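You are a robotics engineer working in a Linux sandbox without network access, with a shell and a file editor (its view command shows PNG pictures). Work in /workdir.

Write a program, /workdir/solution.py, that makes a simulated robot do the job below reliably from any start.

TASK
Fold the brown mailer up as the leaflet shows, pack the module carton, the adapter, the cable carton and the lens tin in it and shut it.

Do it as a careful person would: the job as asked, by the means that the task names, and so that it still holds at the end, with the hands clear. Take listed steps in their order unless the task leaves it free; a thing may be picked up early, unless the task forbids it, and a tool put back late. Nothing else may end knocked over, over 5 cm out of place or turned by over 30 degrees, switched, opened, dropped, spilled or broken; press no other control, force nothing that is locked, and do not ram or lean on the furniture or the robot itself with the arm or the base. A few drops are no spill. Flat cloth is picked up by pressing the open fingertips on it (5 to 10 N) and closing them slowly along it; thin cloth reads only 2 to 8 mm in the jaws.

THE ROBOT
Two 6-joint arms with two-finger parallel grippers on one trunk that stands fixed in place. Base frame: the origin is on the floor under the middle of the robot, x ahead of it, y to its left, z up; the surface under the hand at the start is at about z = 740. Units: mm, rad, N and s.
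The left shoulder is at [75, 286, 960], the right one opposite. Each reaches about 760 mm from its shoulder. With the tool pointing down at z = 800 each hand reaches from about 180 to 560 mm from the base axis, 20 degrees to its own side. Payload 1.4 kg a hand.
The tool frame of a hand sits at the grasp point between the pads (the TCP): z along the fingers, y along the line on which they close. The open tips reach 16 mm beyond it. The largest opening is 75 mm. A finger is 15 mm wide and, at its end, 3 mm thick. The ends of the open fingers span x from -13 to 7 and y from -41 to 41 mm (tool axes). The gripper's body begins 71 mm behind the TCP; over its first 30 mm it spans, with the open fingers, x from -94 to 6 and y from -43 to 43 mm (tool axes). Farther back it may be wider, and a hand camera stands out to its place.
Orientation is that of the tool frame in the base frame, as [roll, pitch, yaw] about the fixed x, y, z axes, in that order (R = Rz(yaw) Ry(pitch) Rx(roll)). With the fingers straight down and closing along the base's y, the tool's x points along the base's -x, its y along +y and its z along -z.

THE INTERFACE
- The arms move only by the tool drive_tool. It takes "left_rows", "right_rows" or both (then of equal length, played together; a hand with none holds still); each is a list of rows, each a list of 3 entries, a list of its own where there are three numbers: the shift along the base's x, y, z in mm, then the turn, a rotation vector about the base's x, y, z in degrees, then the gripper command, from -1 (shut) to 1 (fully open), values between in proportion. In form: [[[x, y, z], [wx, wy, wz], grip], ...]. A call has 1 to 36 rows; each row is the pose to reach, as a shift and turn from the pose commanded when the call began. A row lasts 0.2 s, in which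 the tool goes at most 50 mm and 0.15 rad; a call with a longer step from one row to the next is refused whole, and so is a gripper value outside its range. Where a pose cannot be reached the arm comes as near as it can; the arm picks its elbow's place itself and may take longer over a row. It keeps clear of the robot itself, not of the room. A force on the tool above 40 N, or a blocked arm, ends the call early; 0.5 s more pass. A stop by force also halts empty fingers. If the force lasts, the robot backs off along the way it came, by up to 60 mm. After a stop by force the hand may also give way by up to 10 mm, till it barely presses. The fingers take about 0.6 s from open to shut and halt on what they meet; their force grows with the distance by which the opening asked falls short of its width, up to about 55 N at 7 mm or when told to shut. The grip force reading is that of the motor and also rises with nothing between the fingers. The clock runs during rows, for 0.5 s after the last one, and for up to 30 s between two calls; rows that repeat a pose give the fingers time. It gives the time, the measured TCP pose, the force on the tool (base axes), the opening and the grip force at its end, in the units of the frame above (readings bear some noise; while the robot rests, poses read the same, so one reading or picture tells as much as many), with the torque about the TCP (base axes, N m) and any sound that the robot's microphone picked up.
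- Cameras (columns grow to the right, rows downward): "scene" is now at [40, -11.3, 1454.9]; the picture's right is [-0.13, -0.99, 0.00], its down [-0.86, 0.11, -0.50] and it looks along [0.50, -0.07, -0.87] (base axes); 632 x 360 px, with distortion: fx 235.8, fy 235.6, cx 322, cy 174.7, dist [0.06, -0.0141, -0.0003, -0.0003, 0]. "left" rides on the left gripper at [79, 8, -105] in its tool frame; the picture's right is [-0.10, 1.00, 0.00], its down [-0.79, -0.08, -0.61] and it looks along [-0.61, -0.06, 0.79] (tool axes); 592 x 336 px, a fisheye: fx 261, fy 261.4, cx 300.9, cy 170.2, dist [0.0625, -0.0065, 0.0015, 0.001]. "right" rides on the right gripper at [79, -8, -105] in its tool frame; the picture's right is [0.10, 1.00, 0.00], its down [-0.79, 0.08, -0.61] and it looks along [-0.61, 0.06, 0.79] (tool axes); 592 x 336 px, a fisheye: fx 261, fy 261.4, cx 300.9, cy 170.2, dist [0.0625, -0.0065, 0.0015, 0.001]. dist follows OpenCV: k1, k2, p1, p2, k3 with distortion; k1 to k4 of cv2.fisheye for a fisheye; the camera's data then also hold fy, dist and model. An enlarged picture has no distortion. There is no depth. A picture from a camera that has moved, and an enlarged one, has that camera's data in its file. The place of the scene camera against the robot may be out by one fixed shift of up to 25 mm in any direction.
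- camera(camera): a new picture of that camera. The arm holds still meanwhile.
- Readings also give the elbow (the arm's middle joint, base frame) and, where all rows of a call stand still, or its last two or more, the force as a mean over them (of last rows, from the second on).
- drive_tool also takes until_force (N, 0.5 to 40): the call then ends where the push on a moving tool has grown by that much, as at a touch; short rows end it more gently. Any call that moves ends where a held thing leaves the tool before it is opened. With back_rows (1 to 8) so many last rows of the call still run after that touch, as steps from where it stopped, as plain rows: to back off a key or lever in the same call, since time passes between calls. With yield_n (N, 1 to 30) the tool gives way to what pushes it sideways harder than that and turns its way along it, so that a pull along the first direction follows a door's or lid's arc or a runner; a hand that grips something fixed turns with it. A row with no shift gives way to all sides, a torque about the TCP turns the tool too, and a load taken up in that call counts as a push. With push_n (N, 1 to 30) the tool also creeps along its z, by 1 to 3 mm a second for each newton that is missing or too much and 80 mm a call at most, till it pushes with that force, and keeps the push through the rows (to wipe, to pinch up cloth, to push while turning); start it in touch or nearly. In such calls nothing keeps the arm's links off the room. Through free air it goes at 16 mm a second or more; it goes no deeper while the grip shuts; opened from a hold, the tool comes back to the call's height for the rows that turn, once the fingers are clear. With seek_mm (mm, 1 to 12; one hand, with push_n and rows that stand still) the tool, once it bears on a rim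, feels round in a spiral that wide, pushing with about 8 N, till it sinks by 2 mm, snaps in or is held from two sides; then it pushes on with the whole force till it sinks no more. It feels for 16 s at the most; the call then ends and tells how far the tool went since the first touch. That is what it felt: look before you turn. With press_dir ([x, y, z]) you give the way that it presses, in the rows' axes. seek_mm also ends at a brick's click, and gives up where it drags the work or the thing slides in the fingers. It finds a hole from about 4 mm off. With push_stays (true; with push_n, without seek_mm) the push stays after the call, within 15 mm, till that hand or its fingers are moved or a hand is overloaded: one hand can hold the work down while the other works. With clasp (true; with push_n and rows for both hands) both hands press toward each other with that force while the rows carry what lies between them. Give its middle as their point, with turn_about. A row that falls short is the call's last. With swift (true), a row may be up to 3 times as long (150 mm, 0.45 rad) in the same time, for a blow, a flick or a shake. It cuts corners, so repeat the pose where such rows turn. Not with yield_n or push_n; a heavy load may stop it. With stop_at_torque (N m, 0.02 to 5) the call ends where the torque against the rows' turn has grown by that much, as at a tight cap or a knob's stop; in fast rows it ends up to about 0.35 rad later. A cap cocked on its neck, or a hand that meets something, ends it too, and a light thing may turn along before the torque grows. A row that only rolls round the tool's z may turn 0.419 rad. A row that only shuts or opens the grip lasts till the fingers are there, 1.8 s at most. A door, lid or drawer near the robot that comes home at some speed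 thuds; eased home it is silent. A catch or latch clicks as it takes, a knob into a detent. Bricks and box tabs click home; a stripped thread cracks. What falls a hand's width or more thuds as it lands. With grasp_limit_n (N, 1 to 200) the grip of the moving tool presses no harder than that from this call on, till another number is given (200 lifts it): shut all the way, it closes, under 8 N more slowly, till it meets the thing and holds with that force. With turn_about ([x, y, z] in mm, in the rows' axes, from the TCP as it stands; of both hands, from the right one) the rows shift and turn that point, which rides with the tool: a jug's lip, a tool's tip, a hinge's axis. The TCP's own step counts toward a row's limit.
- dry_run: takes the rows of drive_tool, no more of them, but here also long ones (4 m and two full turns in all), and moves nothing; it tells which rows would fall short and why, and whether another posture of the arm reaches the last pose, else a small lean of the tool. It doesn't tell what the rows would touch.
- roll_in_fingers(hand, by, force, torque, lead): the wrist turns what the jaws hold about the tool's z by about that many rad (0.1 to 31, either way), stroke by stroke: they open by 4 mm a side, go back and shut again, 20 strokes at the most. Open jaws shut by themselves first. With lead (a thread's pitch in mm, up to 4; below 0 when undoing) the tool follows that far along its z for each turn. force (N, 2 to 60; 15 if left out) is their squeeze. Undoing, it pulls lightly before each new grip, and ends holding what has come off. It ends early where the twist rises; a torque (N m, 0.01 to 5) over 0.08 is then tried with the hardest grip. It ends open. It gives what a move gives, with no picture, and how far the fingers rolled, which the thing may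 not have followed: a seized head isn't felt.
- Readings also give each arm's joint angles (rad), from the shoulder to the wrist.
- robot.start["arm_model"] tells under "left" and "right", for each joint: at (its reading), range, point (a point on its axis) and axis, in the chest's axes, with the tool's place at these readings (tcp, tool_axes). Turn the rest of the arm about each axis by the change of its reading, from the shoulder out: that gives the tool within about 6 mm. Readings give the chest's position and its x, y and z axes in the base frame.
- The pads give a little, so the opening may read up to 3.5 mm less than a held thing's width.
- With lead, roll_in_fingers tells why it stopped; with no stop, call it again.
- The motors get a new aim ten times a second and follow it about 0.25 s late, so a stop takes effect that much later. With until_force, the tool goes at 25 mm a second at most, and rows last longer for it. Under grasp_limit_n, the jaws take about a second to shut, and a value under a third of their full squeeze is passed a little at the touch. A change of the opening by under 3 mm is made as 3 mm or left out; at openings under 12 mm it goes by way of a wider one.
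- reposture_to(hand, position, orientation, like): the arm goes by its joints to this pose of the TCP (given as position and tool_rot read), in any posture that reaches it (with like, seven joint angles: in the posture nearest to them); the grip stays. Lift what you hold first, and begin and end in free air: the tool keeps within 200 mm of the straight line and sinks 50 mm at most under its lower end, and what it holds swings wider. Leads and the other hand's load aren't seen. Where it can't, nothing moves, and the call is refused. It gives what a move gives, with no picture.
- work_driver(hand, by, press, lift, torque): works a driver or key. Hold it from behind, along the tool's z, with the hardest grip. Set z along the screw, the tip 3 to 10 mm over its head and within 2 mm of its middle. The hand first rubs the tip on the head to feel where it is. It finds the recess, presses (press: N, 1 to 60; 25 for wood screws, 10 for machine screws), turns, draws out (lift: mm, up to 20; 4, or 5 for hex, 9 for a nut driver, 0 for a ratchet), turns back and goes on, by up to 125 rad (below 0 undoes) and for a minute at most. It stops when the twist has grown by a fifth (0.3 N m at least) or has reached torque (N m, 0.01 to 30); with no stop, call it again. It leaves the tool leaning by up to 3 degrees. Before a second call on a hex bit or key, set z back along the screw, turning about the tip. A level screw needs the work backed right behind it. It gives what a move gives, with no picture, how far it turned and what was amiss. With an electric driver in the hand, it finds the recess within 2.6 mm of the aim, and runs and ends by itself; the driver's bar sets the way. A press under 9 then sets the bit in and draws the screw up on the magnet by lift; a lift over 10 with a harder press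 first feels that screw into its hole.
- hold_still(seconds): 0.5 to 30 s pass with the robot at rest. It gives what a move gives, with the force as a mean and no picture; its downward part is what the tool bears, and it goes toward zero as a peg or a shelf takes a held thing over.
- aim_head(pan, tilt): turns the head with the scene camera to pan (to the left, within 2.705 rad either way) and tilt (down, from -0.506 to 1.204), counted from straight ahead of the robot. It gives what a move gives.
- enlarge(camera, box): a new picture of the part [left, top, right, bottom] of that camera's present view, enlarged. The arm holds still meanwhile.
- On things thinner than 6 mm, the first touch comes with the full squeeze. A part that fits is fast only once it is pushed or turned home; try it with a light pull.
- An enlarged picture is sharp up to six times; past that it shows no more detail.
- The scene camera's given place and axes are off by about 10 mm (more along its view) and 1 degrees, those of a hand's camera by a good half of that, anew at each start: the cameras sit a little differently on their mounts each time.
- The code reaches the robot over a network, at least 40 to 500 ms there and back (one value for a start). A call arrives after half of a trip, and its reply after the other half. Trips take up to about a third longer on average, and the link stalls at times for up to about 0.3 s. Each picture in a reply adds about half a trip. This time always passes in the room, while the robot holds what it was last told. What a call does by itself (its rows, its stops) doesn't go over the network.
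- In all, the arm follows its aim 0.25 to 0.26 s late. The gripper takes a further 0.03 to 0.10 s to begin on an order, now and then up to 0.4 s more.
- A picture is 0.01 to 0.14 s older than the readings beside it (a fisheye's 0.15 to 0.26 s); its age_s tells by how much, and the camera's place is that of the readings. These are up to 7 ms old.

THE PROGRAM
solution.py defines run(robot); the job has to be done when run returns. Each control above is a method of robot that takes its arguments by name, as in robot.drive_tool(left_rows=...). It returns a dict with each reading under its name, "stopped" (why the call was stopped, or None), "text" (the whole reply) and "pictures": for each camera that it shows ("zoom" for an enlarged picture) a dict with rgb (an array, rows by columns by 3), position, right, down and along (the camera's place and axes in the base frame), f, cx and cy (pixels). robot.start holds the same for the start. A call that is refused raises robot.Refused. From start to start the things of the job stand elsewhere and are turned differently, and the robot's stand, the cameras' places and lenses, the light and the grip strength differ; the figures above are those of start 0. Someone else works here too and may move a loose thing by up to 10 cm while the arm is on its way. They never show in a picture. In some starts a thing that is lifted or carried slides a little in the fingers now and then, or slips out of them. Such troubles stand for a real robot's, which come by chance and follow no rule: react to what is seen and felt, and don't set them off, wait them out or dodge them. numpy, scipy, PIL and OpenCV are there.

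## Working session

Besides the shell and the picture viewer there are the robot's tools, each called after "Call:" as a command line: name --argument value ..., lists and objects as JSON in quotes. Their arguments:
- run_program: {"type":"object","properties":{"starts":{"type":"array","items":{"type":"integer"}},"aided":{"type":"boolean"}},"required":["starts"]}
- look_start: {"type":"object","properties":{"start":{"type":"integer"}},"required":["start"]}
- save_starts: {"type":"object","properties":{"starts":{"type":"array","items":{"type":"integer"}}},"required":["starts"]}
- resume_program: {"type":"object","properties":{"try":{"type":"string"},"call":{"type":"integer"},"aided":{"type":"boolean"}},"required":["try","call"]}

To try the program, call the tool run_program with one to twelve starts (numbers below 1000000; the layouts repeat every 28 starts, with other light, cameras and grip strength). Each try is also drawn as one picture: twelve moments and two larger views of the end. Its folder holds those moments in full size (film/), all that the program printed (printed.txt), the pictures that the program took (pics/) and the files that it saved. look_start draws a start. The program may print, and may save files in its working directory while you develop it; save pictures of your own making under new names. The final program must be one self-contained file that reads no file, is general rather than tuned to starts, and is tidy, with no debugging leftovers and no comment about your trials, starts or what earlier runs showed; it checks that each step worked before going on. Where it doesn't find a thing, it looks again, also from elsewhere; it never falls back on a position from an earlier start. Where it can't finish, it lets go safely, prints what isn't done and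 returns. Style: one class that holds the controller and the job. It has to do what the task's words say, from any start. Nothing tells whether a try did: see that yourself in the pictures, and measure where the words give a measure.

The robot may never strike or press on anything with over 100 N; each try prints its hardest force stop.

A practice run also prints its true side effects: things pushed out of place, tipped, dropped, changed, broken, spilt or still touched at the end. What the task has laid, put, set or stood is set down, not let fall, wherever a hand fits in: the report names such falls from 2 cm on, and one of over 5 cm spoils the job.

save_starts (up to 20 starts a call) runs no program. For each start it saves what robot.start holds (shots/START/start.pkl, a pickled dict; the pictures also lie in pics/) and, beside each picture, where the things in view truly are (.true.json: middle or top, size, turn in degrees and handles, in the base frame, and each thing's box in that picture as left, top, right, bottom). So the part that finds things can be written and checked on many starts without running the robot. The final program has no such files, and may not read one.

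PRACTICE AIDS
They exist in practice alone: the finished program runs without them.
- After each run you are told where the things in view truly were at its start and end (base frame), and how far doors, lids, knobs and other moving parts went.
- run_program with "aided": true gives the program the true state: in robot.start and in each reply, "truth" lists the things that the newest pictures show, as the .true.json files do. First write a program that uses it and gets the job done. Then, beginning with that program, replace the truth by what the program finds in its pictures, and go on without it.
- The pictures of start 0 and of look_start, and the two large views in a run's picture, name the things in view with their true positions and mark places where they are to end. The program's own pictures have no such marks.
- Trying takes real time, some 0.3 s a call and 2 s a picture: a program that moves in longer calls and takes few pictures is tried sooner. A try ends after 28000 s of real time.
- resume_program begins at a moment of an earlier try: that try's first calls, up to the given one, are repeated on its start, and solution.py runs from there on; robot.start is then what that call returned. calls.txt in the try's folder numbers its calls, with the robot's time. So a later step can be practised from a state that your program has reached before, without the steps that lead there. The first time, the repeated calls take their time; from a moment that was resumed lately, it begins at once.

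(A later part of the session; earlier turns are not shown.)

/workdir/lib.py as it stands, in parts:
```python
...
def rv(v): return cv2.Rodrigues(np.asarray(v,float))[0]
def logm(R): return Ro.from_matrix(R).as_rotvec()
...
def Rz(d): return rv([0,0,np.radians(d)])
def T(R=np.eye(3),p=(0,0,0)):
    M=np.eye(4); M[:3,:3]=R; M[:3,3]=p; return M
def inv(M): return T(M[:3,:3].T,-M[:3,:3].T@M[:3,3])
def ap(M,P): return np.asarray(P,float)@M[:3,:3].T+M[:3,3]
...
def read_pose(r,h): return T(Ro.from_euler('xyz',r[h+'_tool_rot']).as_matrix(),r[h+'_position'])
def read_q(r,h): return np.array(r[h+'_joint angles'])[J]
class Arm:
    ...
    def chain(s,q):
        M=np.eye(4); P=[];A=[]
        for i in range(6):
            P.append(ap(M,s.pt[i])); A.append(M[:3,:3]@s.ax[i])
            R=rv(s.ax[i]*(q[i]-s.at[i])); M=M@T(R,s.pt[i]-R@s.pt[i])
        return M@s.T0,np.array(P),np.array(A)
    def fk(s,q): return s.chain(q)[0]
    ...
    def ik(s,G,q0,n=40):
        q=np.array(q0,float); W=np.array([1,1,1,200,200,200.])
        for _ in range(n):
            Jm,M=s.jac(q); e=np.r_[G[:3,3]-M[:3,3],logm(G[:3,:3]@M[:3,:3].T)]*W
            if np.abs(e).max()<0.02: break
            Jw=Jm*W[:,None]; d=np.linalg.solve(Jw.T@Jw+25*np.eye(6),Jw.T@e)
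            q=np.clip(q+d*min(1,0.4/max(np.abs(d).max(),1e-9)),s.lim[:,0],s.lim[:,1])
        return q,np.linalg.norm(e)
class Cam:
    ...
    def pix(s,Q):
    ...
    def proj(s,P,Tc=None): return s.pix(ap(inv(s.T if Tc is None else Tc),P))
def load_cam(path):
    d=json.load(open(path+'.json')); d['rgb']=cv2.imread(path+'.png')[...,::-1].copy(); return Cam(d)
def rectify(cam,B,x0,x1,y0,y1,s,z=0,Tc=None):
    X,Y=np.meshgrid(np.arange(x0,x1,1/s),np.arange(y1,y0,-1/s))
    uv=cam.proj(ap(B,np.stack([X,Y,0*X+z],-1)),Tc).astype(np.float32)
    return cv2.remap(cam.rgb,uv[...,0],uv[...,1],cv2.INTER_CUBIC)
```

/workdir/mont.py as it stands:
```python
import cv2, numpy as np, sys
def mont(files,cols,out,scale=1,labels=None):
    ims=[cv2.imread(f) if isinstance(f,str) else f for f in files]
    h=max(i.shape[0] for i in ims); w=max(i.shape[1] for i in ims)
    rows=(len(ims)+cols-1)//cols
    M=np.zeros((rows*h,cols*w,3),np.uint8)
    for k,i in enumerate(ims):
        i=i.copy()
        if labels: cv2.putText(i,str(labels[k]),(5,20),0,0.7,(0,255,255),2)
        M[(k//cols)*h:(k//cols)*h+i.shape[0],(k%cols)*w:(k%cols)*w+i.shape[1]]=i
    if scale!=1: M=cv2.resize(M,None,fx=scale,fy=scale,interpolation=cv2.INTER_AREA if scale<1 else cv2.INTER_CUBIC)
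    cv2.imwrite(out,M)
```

```bash
cd /workdir; ls runs/005_start7; ls runs/005_start7/pics | grep zoom.png; python3 -c "
from lib import *
from mont import *
import glob
f=sorted(glob.glob('runs/005_start7/pics/*zoom.png'))
B=T(Rz(-82),[457,-149,741])
acc=0;w=0
for x in f:
    c=load_cam(x[:-4]); im=rectify(c,B,-250,250,-150,310,3,1.5).astype(float)
    c.rgb=np.ones_like(c.rgb); m=rectify(c,B,-250,250,-150,310,3,1.5)[...,0]; m=cv2.distanceTransform(np.pad(m,1),2,3)[1:-1,1:-1][...,None]**2
    acc=acc+im*m; w=w+m
im=(acc/(w+1e-6)).astype(np.uint8)
cv2.imwrite('tmp/mosaic.png',im[...,::-1])
s,log=pickle.load(open('runs/005_start7/log.pkl','rb'))
arms={h:Arm(s['arm_model'][h],np.array(s['chest position'])) for h in('left','right')}
for h,G,r in log[::3]:
    r=r['r']; M=read_pose(r,h); q=read_q(r,h); F=arms[h].fk(q); qc,_=arms[h].ik(G,q)
    print(h,np.round(M[:3,3]-G[:3,3],1),np.round(np.degrees(q-qc),2),np.round(F[:3,3]-M[:3,3],1),r[h+'_force'])
"
```

```text
calls.txt
film
film.png
log.pkl
pics
printed.txt
solution.py
003_zoom.png
004_zoom.png
005_zoom.png
006_zoom.png
007_zoom.png
008_zoom.png
right [-0.2 -3.6 -2.7] [-0.96  0.01  0.54 -0.68 -0.72 -0.72] [ 0.  -0.3 -0.2] [-1.3, -1.3, 0.3]
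right [-0.4 -0.2 -1.5] [ 0.11  0.27  0.07 -0.14  0.33  0.02] [ 0.1  0.1 -0.1] [2.4, 2.2, -0.5]
right [-1.2 -0.2  1.8] [-0.11 -0.56  0.56 -0.2  -0.32  0.06] [ 0.2  0.  -0. ] [-2.3, -1.3, -0.5]
right [ 0.7 -1.2 -0.2] [-0.19 -0.49  0.79 -0.82  0.11 -0.51] [ 0.1 -0.4  0.2] [-2.4, -1.7, 0.1]
right [-0.2 -2.1 -3.1] [-0.16  0.48 -0.31  0.17  0.41 -0.19] [ 0.5 -0.1  0.3] [0.9, 0.0, -0.4]
right [-0.3  0.8  0. ] [ 0.26 -0.54  0.86 -1.05  0.49  0.43] [ 0.7 -0.3  0.4] [-3.0, 0.2, -0.5]
right [-1.2 -1.2 -3. ] [-0.1   0.48  0.11 -0.18  0.23  0.19] [ 0.1 -0.4 -0.3] [2.9, 2.0, -1.2]
right [-1.6 -0.2 -1. ] [ 0.01  0.12 -0.04  0.36  0.12 -0.42] [ 0.1 -0.4 -0.3] [3.9, 0.7, -0.7]
left [-0.8 -0.5  2.9] [ 0.06 -0.4   0.21 -0.05  0.01 -0.28] [ 0.2  0.4 -0.4] [-1.2, 0.7, 0.3]
left [-41.9  -1.3 -16.5] [  2.56  -9.91  55.5  -79.82   2.    34.38] [0.5 0.  0.1] [1.0, -0.3, 0.1]
left [-43.2   0.1 -22.6] [ -9.26   4.15  -8.79  15.39 -33.7   18.26] [ 0.1 -0.2  0.4] [0.4, 0.1, 0.5]
left [-43.1   0.3 -20.4] [ -9.22   8.11  -9.83  14.28 -34.21  14.85] [ 0.3 -0.4  0.7] [-6.1, 3.7, -0.5]
left [-41.9  -3.2 -20.7] [  5.07 -23.37  59.21 -68.28   4.21  29.94] [-0.1 -0.3  0.2] [1.0, -1.0, -1.4]
left [-43.3  -0.5 -20.4] [  4.09 -19.33  60.81 -80.15   3.18  47.19] [ 0.3 -0.5  0.4] [2.5, -0.8, -1.2]
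left [-42.4  -2.6 -16.7] [ -9.21   3.42  -4.91  10.04 -35.42  16.96] [ 0.3 -0.1  0.4] [-1.1, 1.0, 0.7]
```

View /workdir/tmp/mosaic.png

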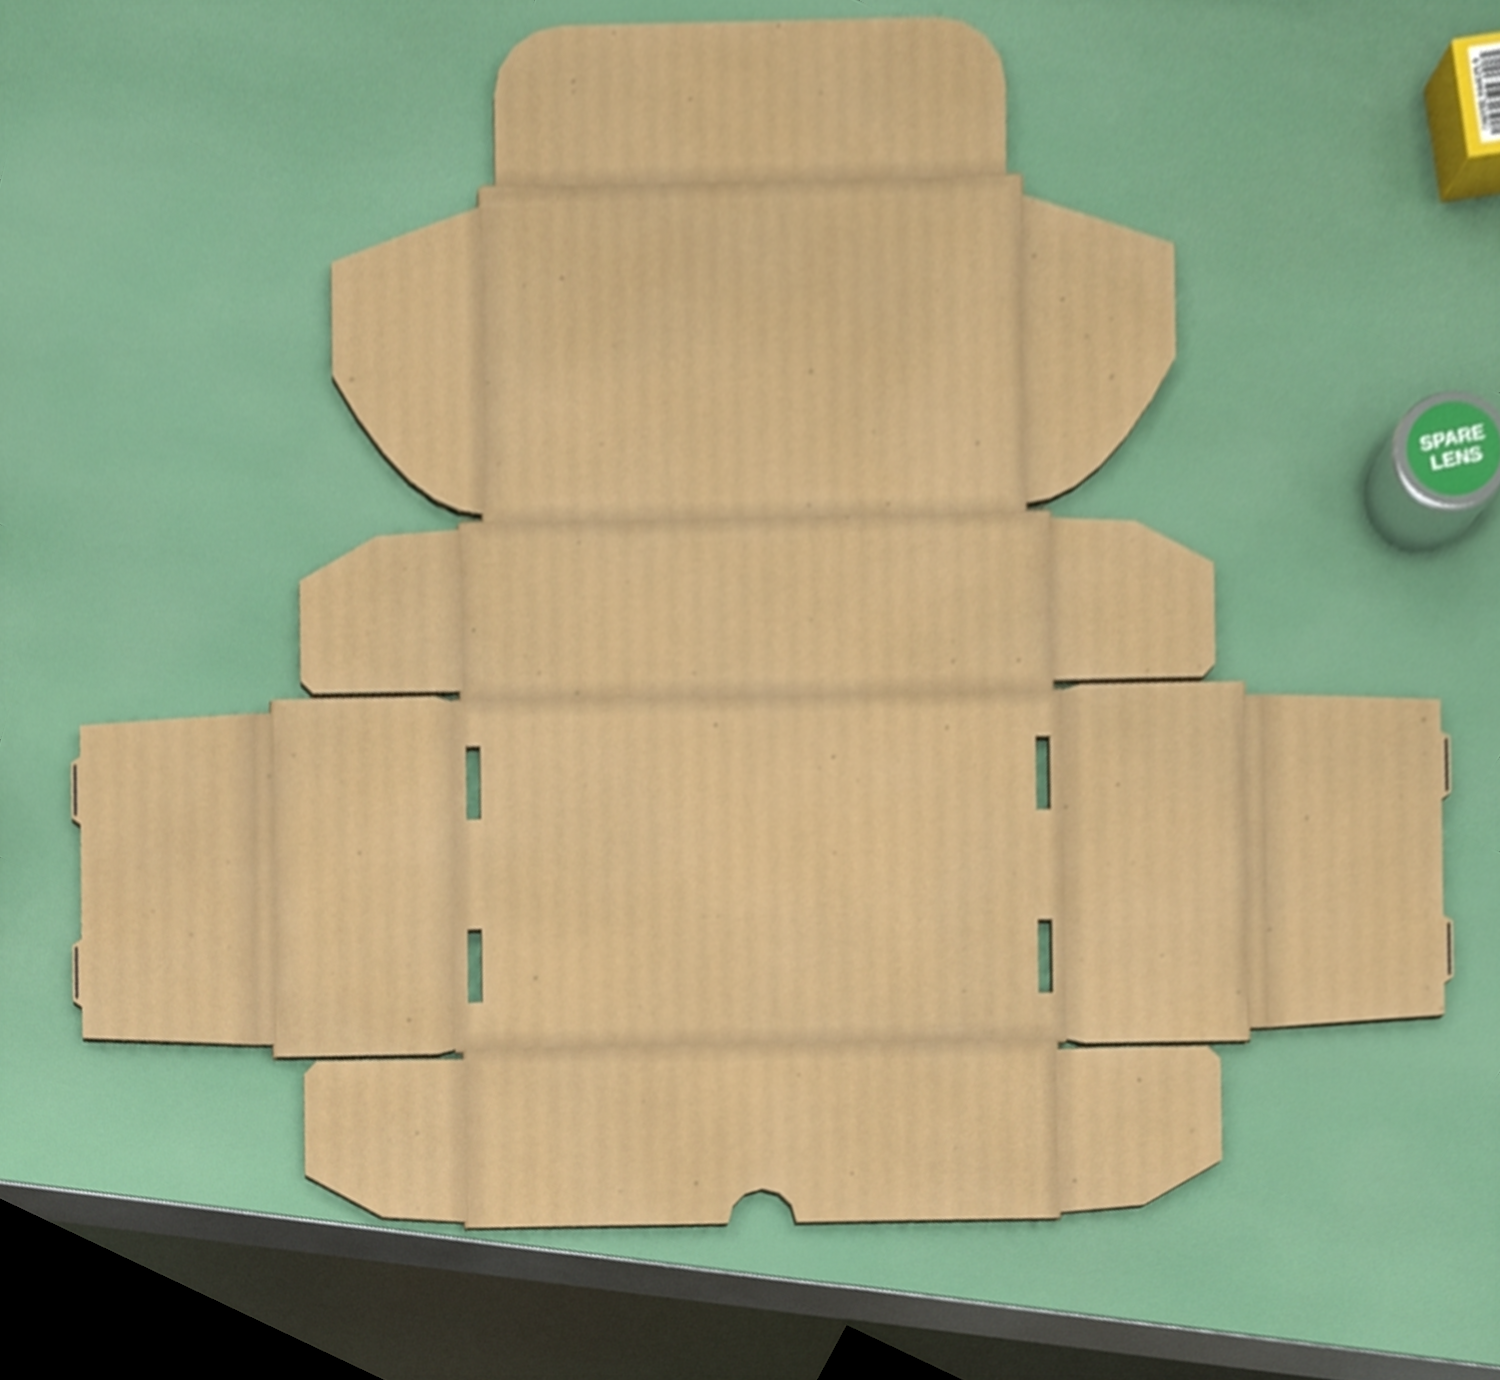

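```bash
cd /workdir; python3 -c "
from lib import *
px=np.array([(465,1225),(1060,1217),(459,522),(1050,511),(479,187),(1021,175),(271,701),(273,1056),(1243,682),(1250,1040)],float)
def M(p): a,b,c=p; return np.array([(-95,-a),(95,-a),(-95,114.7),(95,114.7),(-87.3,224.2),(87.3,224.2),(-156.2,b),(-156.2,-b),(156.2,b),(156.2,-b)])
def f(p):
    H=cv2.findHomography(px,M(p))[0]; return (cv2.perspectiveTransform(px[None],H)[0]-M(p)).ravel()
r=least_squares(f,[114,57.5,0],diff_step=1e-3); print(r.x,np.round(r.fun,1))
H=cv2.findHomography(px,M(r.x))[0]
S=np.array([[5,0,1150],[0,-5,1450],[0,0,1.]])
im=cv2.warpPerspective(cv2.imread('tmp/mosaic.png'),S@H,(2300,2080),flags=cv2.INTER_CUBIC)
im=((im[:,1:].astype(float)+im[:,1:][:,::-1])/2).astype(np.uint8)
cv2.imwrite('tmp/sym.png',im)
m=((im[...,2].astype(int)-im[...,1])>-2)&(im[...,2]>90)
cs,_=cv2.findContours(m.astype(np.uint8),cv2.RETR_LIST,cv2.CHAIN_APPROX_NONE)
for c in cs:
    if len(c)<100: continue
    p=cv2.approxPolyDP(c,2.2,True)[:,0].astype(float); p=np.c_[(p[:,0]+1-1150)/5,(1450-p[:,1])/5]
    print([tuple(np.round(x,1).tolist()) for x in p if x[0]>-1 and x[0]<224])
"
```

```text
[113.39276457  57.69134192   0.        ] [-0.   0.1  0.  -0.1  0.1  0.   0.1 -0.2 -0.1  0.   0.1  0.   0.1 -0.1
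 -0.1 -0.  -0.3  0.2  0.1  0. ]
[(89.6, -17.8), (93.4, -18.2), (93.6, -40.0), (92.2, -41.4), (89.8, -41.2), (89.0, -40.2), (89.0, -20.2)]
[]
[(90.0, 41.6), (92.8, 41.6), (93.6, 40.8), (93.6, 19.2), (92.0, 17.8), (89.6, 18.2), (89.0, 19.4), (89.2, 41.0)]
[]
[(-0.2, -103.0), (5.2, -104.4), (9.2, -108.4), (11.4, -114.0), (94.6, -114.0), (96.0, -112.0), (121.6, -110.2), (143.2, -98.2), (146.2, -95.8), (146.2, -63.4), (142.6, -59.0), (102.2, -59.0), (97.0, -59.6), (95.4, -58.8), (95.8, -57.6), (97.2, -57.6), (98.8, -56.6), (103.4, -57.8), (155.6, -58.0), (156.8, -53.8), (217.0, -50.8), (217.8, -49.4), (218.0, -41.2), (220.6, -38.4), (220.8, -21.2), (218.2, -18.4), (217.8, -16.8), (218.0, 17.0), (220.8, 21.4), (220.8, 38.4), (218.2, 41.2), (218.2, 48.0), (217.4, 50.8), (157.4, 53.6), (156.4, 54.8), (156.2, 57.2), (154.4, 58.0), (148.6, 57.8), (143.4, 58.6), (103.4, 58.4), (98.8, 57.0), (95.6, 57.8), (95.4, 59.0), (96.0, 59.6), (142.8, 59.8), (146.0, 62.8), (146.6, 64.2), (146.8, 94.2), (146.6, 96.2), (145.8, 97.2), (121.8, 110.6), (96.2, 112.4), (93.6, 115.0), (88.2, 115.4), (87.6, 116.0), (88.2, 117.4), (94.8, 118.4), (102.8, 122.2), (110.6, 128.2), (120.2, 138.6), (127.4, 148.8), (132.8, 158.0), (135.4, 163.4), (135.8, 167.4), (135.6, 199.8), (134.6, 201.0), (90.2, 216.6), (88.0, 218.2), (87.6, 223.4), (86.2, 224.6), (83.2, 224.8), (82.2, 226.8), (82.4, 254.2), (80.6, 263.0), (76.6, 269.0), (74.0, 271.4), (69.6, 274.4), (62.2, 276.2)]
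```

```bash
cd /workdir; cat > model.py <<'E'
from lib import *
HALF=[(0,-102.8),(5.5,-104.3),(9.5,-108.3),(11,-113.8),(95,-113.8),(95,-112.2),(121.6,-110.3),(146.3,-96.3),(146.3,-63),(142.8,-59.3),(142.8,-58),(156.2,-58),(156.2,-53.8),(218,-50.8),(218,-41),(220.8,-38.5),(220.8,-21),(218,-18.5),(218,18.5),(220.8,21),(220.8,38.5),(218,41),(218,50.8),(156.2,53.8),(156.2,58),(142.8,58),(142.8,59.3),(146.3,63),(146.3,96.5),(121.6,110.6),(95,112.5),(95,114.7),(87.3,114.7),(87.3,117.3),(94.8,118.4),(102.8,122.2),(110.6,128.2),(120.2,138.6),(127.4,148.8),(135.6,163.4),(135.6,200.6),(87.3,217.8),(87.3,224.2),(82.3,224.2),(82.3,254),(80.6,263),(76,270),(69.6,274.4),(61,276.2)]
OUT=np.array(HALF+[(-u,v) for u,v in HALF[:0:-1]],float)
def samples(poly,step=5,minlen=7):
    P=[];D=[]
    for a,b in zip(poly,np.roll(poly,-1,0)):
        L=np.linalg.norm(b-a)
        if L<minlen: continue
        n=max(1,int((L-3)/step))
        for k in range(n): P.append(a+(b-a)*(1.5+(L-3)*(k+.5)/n)/L); D.append((b-a)/L)
    return np.array(P),np.array(D)
def flat_edges():
    P,D=samples(OUT); return np.c_[P,0*P[:,0]+1.5],np.c_[D,0*D[:,0]],np.c_[D[:,1],-D[:,0],0*D[:,0]]
def find_edges(cam,M,P,D,N,reach):
    """M: model->camera. returns idx, target pixel, pixel normal"""
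    Q=ap(M,P); p=cam.pix(Q); t=cam.pix(ap(M,P+D))-p; o=cam.pix(ap(M,P+N))-p
    n=np.c_[t[:,1],-t[:,0]]; n/=np.linalg.norm(n,axis=1)[:,None]+1e-9; n*=np.sign((n*o).sum(1))[:,None]
    s=np.arange(-reach-4,reach+4.01,0.5); xy=(p[:,None]+n[:,None]*s[None,:,None]).astype(np.float32)
    im=cv2.GaussianBlur(cam.rgb.astype(np.float32),(0,0),0.7)
    v=cv2.remap(im,xy[...,0],xy[...,1],cv2.INTER_LINEAR,borderValue=0)
    ch=(v[...,0]-v[...,1])/(v.sum(-1)+30); br=v.sum(-1)
    g=(v[:,6:-10,0]-v[:,10:-6,0])/(v[:,6:-10,0]+20)
    ok=(ch[:,2:-14]>0.02)&(ch[:,16:]<-0.03)&(br[:,16:]>90)&(br[:,2:-14]>120)
    g2=np.where(ok,g,0); k=g2.argmax(1); i=np.arange(len(P))
    good=(g2[i,k]>0.05)&(k>0)&(k<g.shape[1]-1)&(Q[:,2]>10); k=np.clip(k,1,g.shape[1]-2)
    G=v[:,6:-10,0]-v[:,10:-6,0]
    a,b,c=G[i,k-1],G[i,k],G[i,k+1]; off=np.clip(0.5*(a-c)/np.minimum(a-2*b+c,-1e-6),-1,1)
    d=s[8:-8][k]+0.5*off
    return i[good],(p+n*d[:,None])[good],n[good]
def dT(x): return T(rv(x[3:6]),x[:3])
def fit_cam(cam,B,reaches=(30,20,12,6,3,3),Tc=None):
    P,D,N=flat_edges(); Tc=cam.T.copy() if Tc is None else Tc
    for reach in reaches:
        i,tp,n=find_edges(cam,inv(Tc)@B,P,D,N,reach)
        def f(x): return np.r_[((cam.pix(ap(inv(Tc@dT(x))@B,P[i]))-tp)*n).sum(1),x[:3]*0.05,x[3:]*10]
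        r=least_squares(f,np.zeros(6),loss='cauchy',f_scale=max(0.5,reach/6),x_scale=[1,1,1,.01,.01,.01]); Tc=Tc@dT(r.x)
    e=r.fun[:-6]
    return Tc,(np.abs(e)<1).sum(),np.median(np.abs(e)),(P[i],tp,n)
E
cat > a1.py <<'E'
from model import *
from mont import *
s,log=pickle.load(open('runs/005_start7/log.pkl','rb'))
B=T(Rz(-82),[457,-149,741.5]); ims=[]; out=[]
for h,G,r in log[:22]:
    c=Cam(r['pictures'][h]); Tc,n,e,obs=fit_cam(c,B)
    d=inv(c.T)@Tc
    print(n,round(e,2),np.round(Tc[:3,3]-c.T[:3,3],1),np.round(np.degrees(logm(d[:3,:3])),2))
    im=c.rgb[...,::-1].copy(); cv2.polylines(im,[np.int32(c.proj(ap(B,flat_edges()[0]),Tc)*8)],True,(0,0,255),1,cv2.LINE_AA,3); ims.append(im)
    out.append((h,G,r['r'],c,Tc,n,obs))
mont(ims[:6],3,'tmp/a.png',0.9)
pickle.dump(out,open('tmp/fit.pkl','wb'))
E
python3 a1.py
```

```text
209 0.12 [ 3.6  1.9 -9.1] [-0.12 -0.97  1.07]
187 0.14 [-2.1  7.  -3.9] [-0.2  -1.09  0.86]
140 0.19 [  5.3  -2.4 -10.3] [-0.48 -1.2   1.57]
143 0.12 [ 2.2  2.6 -8.6] [-0.08 -0.74  0.92]
139 0.1 [ 2.2  3.7 -8.2] [-0.1  -0.86  0.91]
164 0.12 [ 5.2  3.  -8.3] [-0.5  -0.57  1.1 ]
127 0.14 [ 5.6  1.7 -6.3] [-0.05 -1.22  1.01]
105 0.13 [ 6.5 -2.4 -9. ] [-0.19 -1.    1.11]
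85 0.13 [  1.2   1.7 -10. ] [-0.08 -0.32  0.89]
161 0.12 [ -1.5  -0.1 -11.2] [-0.07 -1.41  1.31]
168 0.09 [ 4.9  1.7 -8.6] [-0.58 -0.71  1.11]
99 0.11 [-1.9  5.1 -6. ] [-0.53 -1.4   1.03]
117 0.16 [ 4.3  3.8 -4.9] [-0.44 -1.17  1.06]
152 0.1 [-0.   2.8 -8.1] [-0.07 -0.76  1.2 ]
105 0.13 [-0.9  3.8 -8.9] [-0.09 -0.88  1.1 ]
168 0.15 [-3.4  4.7 -6.3] [-0.19 -1.    1.14]
90 0.13 [-3.1  2.5 -4.2] [-0.07 -1.18  0.84]
132 0.1 [-1.3  0.8 -8.3] [-0.02 -0.82  1.25]
169 0.13 [-0.1  5.  -7.5] [-0.08 -0.7   1.1 ]
151 0.11 [ 1.6  5.5 -3.6] [-0.01 -0.97  0.9 ]
148 0.14 [-2.3  0.9 -8.3] [ 0.02 -0.84  1.48]
140 0.12 [ 6.   0.6 -3.8] [-0.15 -1.    0.93]
```

View /workdir/tmp/a.png

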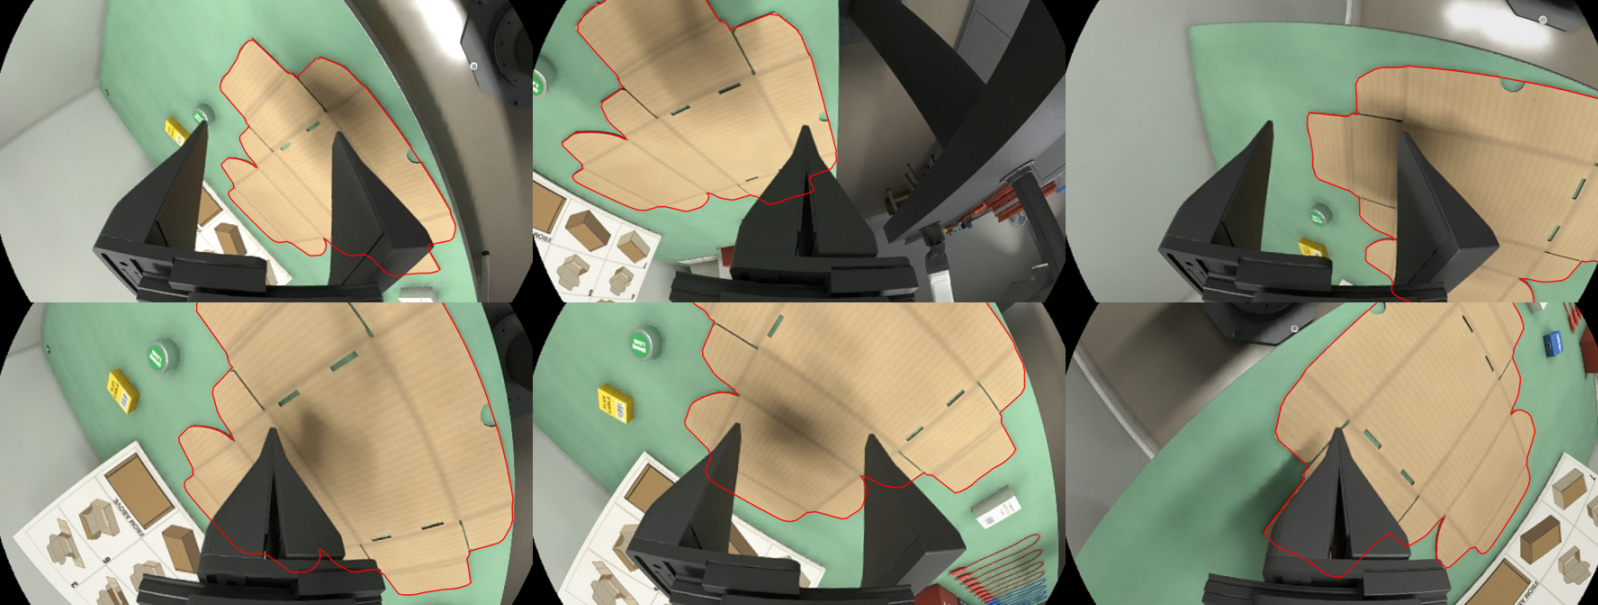

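```bash
cd /workdir; cat > a2.py <<'E'
from model import *
s,log=pickle.load(open('runs/005_start7/log.pkl','rb'))
out=pickle.load(open('tmp/fit.pkl','rb'))
arm=Arm(s['arm_model']['right'],np.array(s['chest position']))
D=[];qp=read_q(s,'right')
for h,G,r,c,Tc,n,obs in out:
    q=read_q(r,h); M=read_pose(r,h); X=inv(M)@c.T
    F,P,A=arm.chain(q)
    # gravity torque proxies
    ms=[(1.0,(P[1]+P[2])/2,1),(0.9,(P[2]+P[3])/2,2),(0.45,P[3],3),(0.4,P[4],4),(0.8,ap(F,[-44,0,-100]),5)]
    tau=np.array([sum(m*9.81*np.dot(A[j],np.cross(p-P[j],[0,0,-1]))/1000 for m,p,l in ms if l>=j) for j in range(6)])
    qc,_=arm.ik(G,q)
    D.append((q,M,X,Tc,tau,np.sign(q-qp),qc-q,F,c.T)); qp=q
print(np.round(D[0][2],3),np.round(D[5][2],3))
def model(x,mode,d):
    q,M,X,Tc,tau,sg,lag,F,_=d
    dq=x[:6].copy()
    if 'g' in mode: dq+=x[15:21]*tau
    if 'b' in mode: dq+=x[21:27]*np.tanh(tau/0.1)
    if 's' in mode: dq+=x[27:33]*sg
    if 'l' in mode: dq+=x[33:39]*lag
    if 'k' in mode: dq+=x[39:45]*(q-arm.at)
    W=T(Rz(x[14]),[457+x[12],-149+x[13],0])@T(p=[-457,149,0])
    E=inv(W@Tc)@arm.fk(q+dq)@inv(F)@M@X@dT(x[6:12])
    return np.r_[Tc[:3,:3]@E[:3,3],logm(E[:3,:3])*150]
for mode in ['','g','b','s','l','k','gs','gbs','gbslk']:
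    pri=np.r_[[1/.03]*6,[1/4]*3,[1/.01]*3,1,1,1/.4,[1/.01]*18,[1/.5]*6,[1/.02]*6]*0.3
    r=least_squares(lambda x:np.r_[np.concatenate([model(x,mode,d) for d in D]),x*pri],np.zeros(45),x_scale=1/pri)
    e=r.fun[:-45].reshape(-1,6); x=r.x
    print(mode,np.round(e.std(0),2),'off',np.round(np.degrees(x[:6]),2),'cam',np.round(x[6:9],1),np.round(np.degrees(x[9:12]),2),np.round(x[12:15],2))
    for k,i in zip('gbslk',range(15,45,6)):
        if k in mode: print('    ',k,np.round(np.degrees(x[i:i+6]) if k in 'gbs' else x[i:i+6],3))
E
python3 a2.py
```

```text
[[ 9.60000e-02 -7.86000e-01 -6.10000e-01  7.90060e+01]
 [ 9.95000e-01  7.70000e-02  5.80000e-02 -8.10000e+00]
 [ 1.00000e-03 -6.13000e-01  7.90000e-01 -1.05481e+02]
 [ 0.00000e+00  0.00000e+00  0.00000e+00  1.00000e+00]] [[ 9.80000e-02 -7.86000e-01 -6.10000e-01  7.96790e+01]
 [ 9.95000e-01  7.60000e-02  6.10000e-02 -7.14700e+00]
 [-1.00000e-03 -6.13000e-01  7.90000e-01 -1.05508e+02]
 [ 0.00000e+00  0.00000e+00  0.00000e+00  1.00000e+00]]
 [0.76 1.21 0.6  0.43 0.67 0.5 ] off [-0.16 -0.12  0.85 -0.76  0.16  1.3 ] cam [0.3 0.7 7. ] [-0.24 -0.08  0.15] [-1.37 -0.33 -0.2 ]
g [0.56 1.24 0.55 0.27 0.41 0.43] off [-0.15 -0.08 -0.33 -0.67  0.16  1.15] cam [0.5 0.3 7.7] [-0.24 -0.18  0.27] [-1.09 -0.26 -0.16]
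     g [ 0.    -0.008  0.214  0.489  0.203  0.001]
b [0.6  1.22 0.59 0.31 0.43 0.39] off [-0.16 -0.14  0.7  -0.71  0.14  1.2 ] cam [0.4 0.4 7.4] [-0.25 -0.18  0.22] [-1.35 -0.34 -0.19]
     b [-0.    -0.016  0.078  0.253  0.025  0.003]
s [0.65 0.85 0.59 0.41 0.56 0.39] off [-0.19  0.01  0.69 -0.75  0.18  1.34] cam [0.3 1.  6.8] [-0.28  0.02  0.09] [-0.92 -0.19 -0.16]
     s [-0.163 -0.06  -0.08  -0.118 -0.038  0.025]
l [0.74 0.93 0.56 0.44 0.59 0.42] off [-0.13 -0.08  0.73 -0.69  0.18  1.22] cam [0.3 0.6 7. ] [-0.27 -0.03  0.16] [-1.35 -0.41 -0.11]
     l [-0.554 -0.227 -0.286 -0.327 -0.107 -0.046]
k [0.64 0.96 0.5  0.32 0.47 0.47] off [ 0.49  0.34  0.94 -1.23  0.19  1.17] cam [0.5 1.7 6.7] [-0.3  -0.16  0.26] [-1.26 -0.29 -0.24]
     k [-0.012 -0.015 -0.013 -0.012 -0.001  0.002]
gs [0.49 0.84 0.55 0.3  0.38 0.37] off [-0.17  0.35 -0.49 -0.7   0.17  1.22] cam [0.4 0.7 7.2] [-0.26 -0.08  0.17] [-0.54 -0.09 -0.12]
     g [-0.    -0.033  0.209  0.382  0.198  0.004]
     s [-0.164 -0.043 -0.068 -0.049 -0.016  0.01 ]
gbs [0.51 0.81 0.53 0.32 0.37 0.33] off [-0.17  0.3  -0.33 -0.71  0.17  1.21] cam [0.4 0.8 7.1] [-0.27 -0.09  0.17] [-0.65 -0.13 -0.12]
     g [-0.    -0.033  0.193  0.01   0.531  0.004]
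     b [-0.     0.034 -0.037  0.159 -0.089  0.044]
     s [-0.164 -0.044 -0.063 -0.064 -0.022  0.007]
gbslk [0.56 0.63 0.4  0.31 0.34 0.37] off [-0.04  0.2   0.29 -1.05  0.18  1.18] cam [0.5 1.3 6.9] [-0.3  -0.08  0.2 ] [-1.59 -0.49 -0.13]
     g [ 0.    -0.011  0.125  0.064 -0.094  0.004]
     b [-0.     0.022  0.033  0.107 -0.098  0.037]
     s [-0.113 -0.025 -0.023  0.036  0.01   0.012]
     l [-0.264 -0.127 -0.116 -0.22  -0.147 -0.139]
     k [-0.003 -0.009 -0.01  -0.006 -0.005  0.001]
```

```bash
cd /workdir; cat > a3.py <<'E'
from model import *
from mont import *
s,log=pickle.load(open('runs/005_start7/log.pkl','rb'))
arm=Arm(s['arm_model']['right'],np.array(s['chest position']))
C=read_pose(s,'right'); qp=read_q(s,'right'); L=[];S=[]
for h,G,r in log[:22]:
    q=read_q(r['r'],h); qc,_=arm.ik(G,q)
    d=G[:3,3]-C[:3,3]; w=logm(G[:3,:3]@C[:3,:3].T)
    q0,_=arm.ik(T(rv(-w*0.1)@G[:3,:3],G[:3,3]-0.1*d),qc); C=G
    L.append(np.degrees(qc-q)); S.append(np.degrees(qc-q0))
L=np.array(L);S=np.array(S)
for j in range(6):
    o=np.argsort(S[:,j]); print(j,' '.join(f'{S[i,j]:.1f}:{L[i,j]:.2f}' for i in o))
ims=[]
for k in(0,1):
    h,G,r=log[k]; c=Cam(r['pictures'][h]); X=inv(read_pose(r['r'],h))@c.T@dT(np.r_[0.4,0.7,7.1,np.radians([-.25,-.08,.17])])
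    im=cv2.resize(c.rgb[...,::-1],None,fx=3,fy=3,interpolation=cv2.INTER_CUBIC); g=r['r'][h+'_finger_gap']/2
    for p in [(x,y*g,z) for x,z in((0,0),(0,16),(5,16),(-5,16),(6,-71)) for y in(-1,1)]:
        u=(c.proj(p,X)+.5)*3-.5; cv2.circle(im,tuple(np.int32(u)),2,(0,0,255),-1)
    ims.append(im[350:900,500:1300])
mont(ims,2,'tmp/a.png')
E
python3 a3.py
```

```text
0 -4.2:0.02 -4.0:0.18 -1.9:-0.21 -1.4:-0.02 -1.1:0.10 -0.9:-0.01 -0.7:-0.26 -0.4:-0.05 -0.3:-0.11 -0.3:-0.04 -0.2:-0.10 0.4:0.16 0.6:0.24 0.7:0.19 0.8:0.40 0.9:0.20 1.0:0.18 1.1:0.16 1.1:0.41 1.2:0.22 2.7:0.11 5.1:0.96
1 -4.3:-0.28 -3.2:-0.32 -2.4:-0.08 -2.4:-0.37 -2.2:-0.48 -1.6:-0.48 -0.8:-0.12 -0.6:-0.33 -0.2:-0.18 -0.2:-0.27 -0.1:-0.26 0.2:0.77 0.8:0.56 1.6:0.40 1.7:0.54 2.1:0.46 2.3:1.28 2.4:1.01 2.8:0.49 4.0:-0.01 4.3:0.13 4.9:0.77
2 -5.5:-0.87 -5.3:-0.21 -5.3:-1.15 -5.0:-0.79 -2.9:-0.57 -2.7:-2.00 -2.1:-0.86 -2.1:-0.31 -1.4:-0.56 -0.7:-0.54 -0.4:-0.57 -0.2:-0.93 0.6:0.25 0.9:-0.07 2.5:0.31 3.5:0.04 4.0:0.06 4.1:-0.11 4.9:-0.09 7.1:0.23 7.3:0.79 8.6:0.28
3 -7.5:-0.48 -6.9:-0.91 -6.9:-0.27 -6.7:-0.39 -6.1:-0.36 -5.1:-0.17 -3.9:0.68 -3.8:0.18 -3.3:0.14 -1.6:-0.29 -1.4:0.20 -1.4:0.82 0.5:0.05 1.4:0.22 1.7:0.83 1.7:1.05 1.7:0.62 3.0:0.61 3.5:0.70 5.2:0.82 6.2:0.83 6.7:0.25
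4 -4.8:-0.53 -4.6:-0.57 -3.1:-0.36 -2.6:-0.24 -2.0:-0.42 -2.0:-0.11 -1.8:-0.33 -1.7:-0.49 -1.5:-0.49 -1.1:-0.20 -1.0:-0.41 -0.9:-0.23 -0.2:-0.12 1.0:0.23 1.7:0.29 2.3:0.41 2.7:0.48 3.3:0.72 3.4:0.04 3.7:0.37 3.8:0.32 5.0:0.30
5 -12.2:-0.23 -8.5:0.06 -7.4:-0.07 -6.1:-0.45 -6.0:-0.02 -5.4:-0.43 -2.7:-0.43 -1.6:-0.06 -0.5:-0.19 -0.1:0.72 0.0:0.55 0.4:0.64 0.7:0.37 1.2:0.08 1.4:0.56 3.0:0.35 3.6:0.51 4.0:0.16 6.7:0.69 7.3:0.19 11.2:0.29 12.4:0.42
```

View /workdir/tmp/a.png

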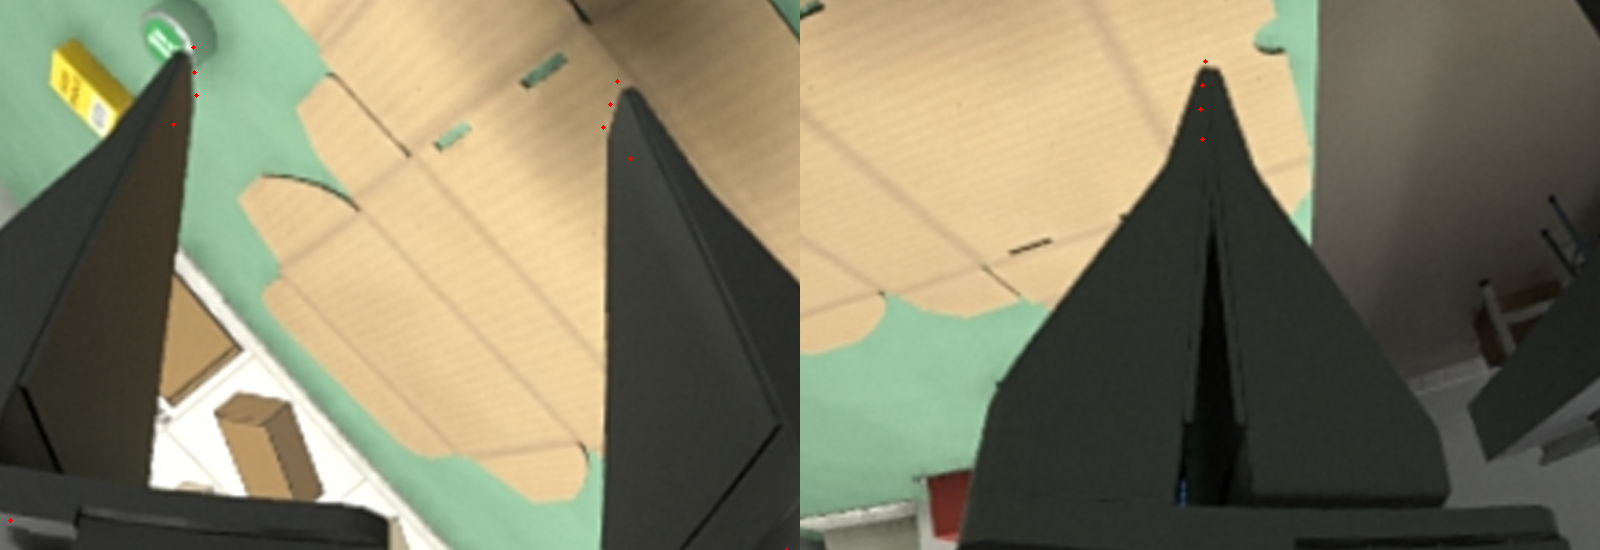

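```bash
cd /workdir; cat > a4.py <<'E'
from model import *
from mont import *
# scene camera correction from the blank
B=T(Rz(-82),[457,-149,741.5])
ims=[]
for name,pos,rot,plane in(('011_zoom',[380.8,-121.1,999.0],[1.737,1.037,3.135],'xz'),('008_zoom',[381.7,-122.7,999.8],[1.751,0.004,3.14],'xz'),('011_zoom',[381.4,118.1,998.0],[-1.754,-0.925,-3.128],'yz')):
    c=load_cam('runs/004_start7/pics/'+name); Tc,n,e,_=fit_cam(c,B); print(n,e,Tc[:3,3]-c.T[:3,3])
    M=T(Ro.from_euler('xyz',rot).as_matrix(),pos); print(inv(M)@np.r_[Tc[:3,3],1])
    F=M@(T(np.array([[0,1,0],[0,0,1],[1,0,0.]])) if plane=='xz' else T(np.array([[0,0,-1],[0,1,0],[1,0,0.]])))
    im=rectify(c,F,-170,40,-120,110,3,0,Tc)[...,::-1].copy()
    for a in range(-160,40,20): cv2.line(im,((a+170)*3,0),((a+170)*3,690),(0,0,255) if a==0 else(0,255,255),1); cv2.putText(im,str(a),((a+170)*3,12),0,.4,(255,255,255))
    for a in range(-100,110,20): cv2.line(im,(0,(110-a)*3),(630,(110-a)*3),(0,0,255) if a==0 else(0,255,255),1); cv2.putText(im,str(a),(0,(110-a)*3),0,.4,(255,255,255))
    ims.append(im)
mont(ims,3,'tmp/a.png')
E
python3 a4.py
```

```text
200 0.133335928606945 [ -9.24576099 -14.94190213 -28.42823653]
[-202.56968725  525.34983142   17.03645668    1.        ]
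217 0.1430689256377569 [ -9.28658981 -14.53516986 -28.60353519]
[339.21299922 449.1344874   27.36672943   1.        ]
200 0.133335928606945 [ -9.24576099 -14.94190213 -28.42823653]
[555.41695953 -13.63307809 128.26499559   1.        ]
```

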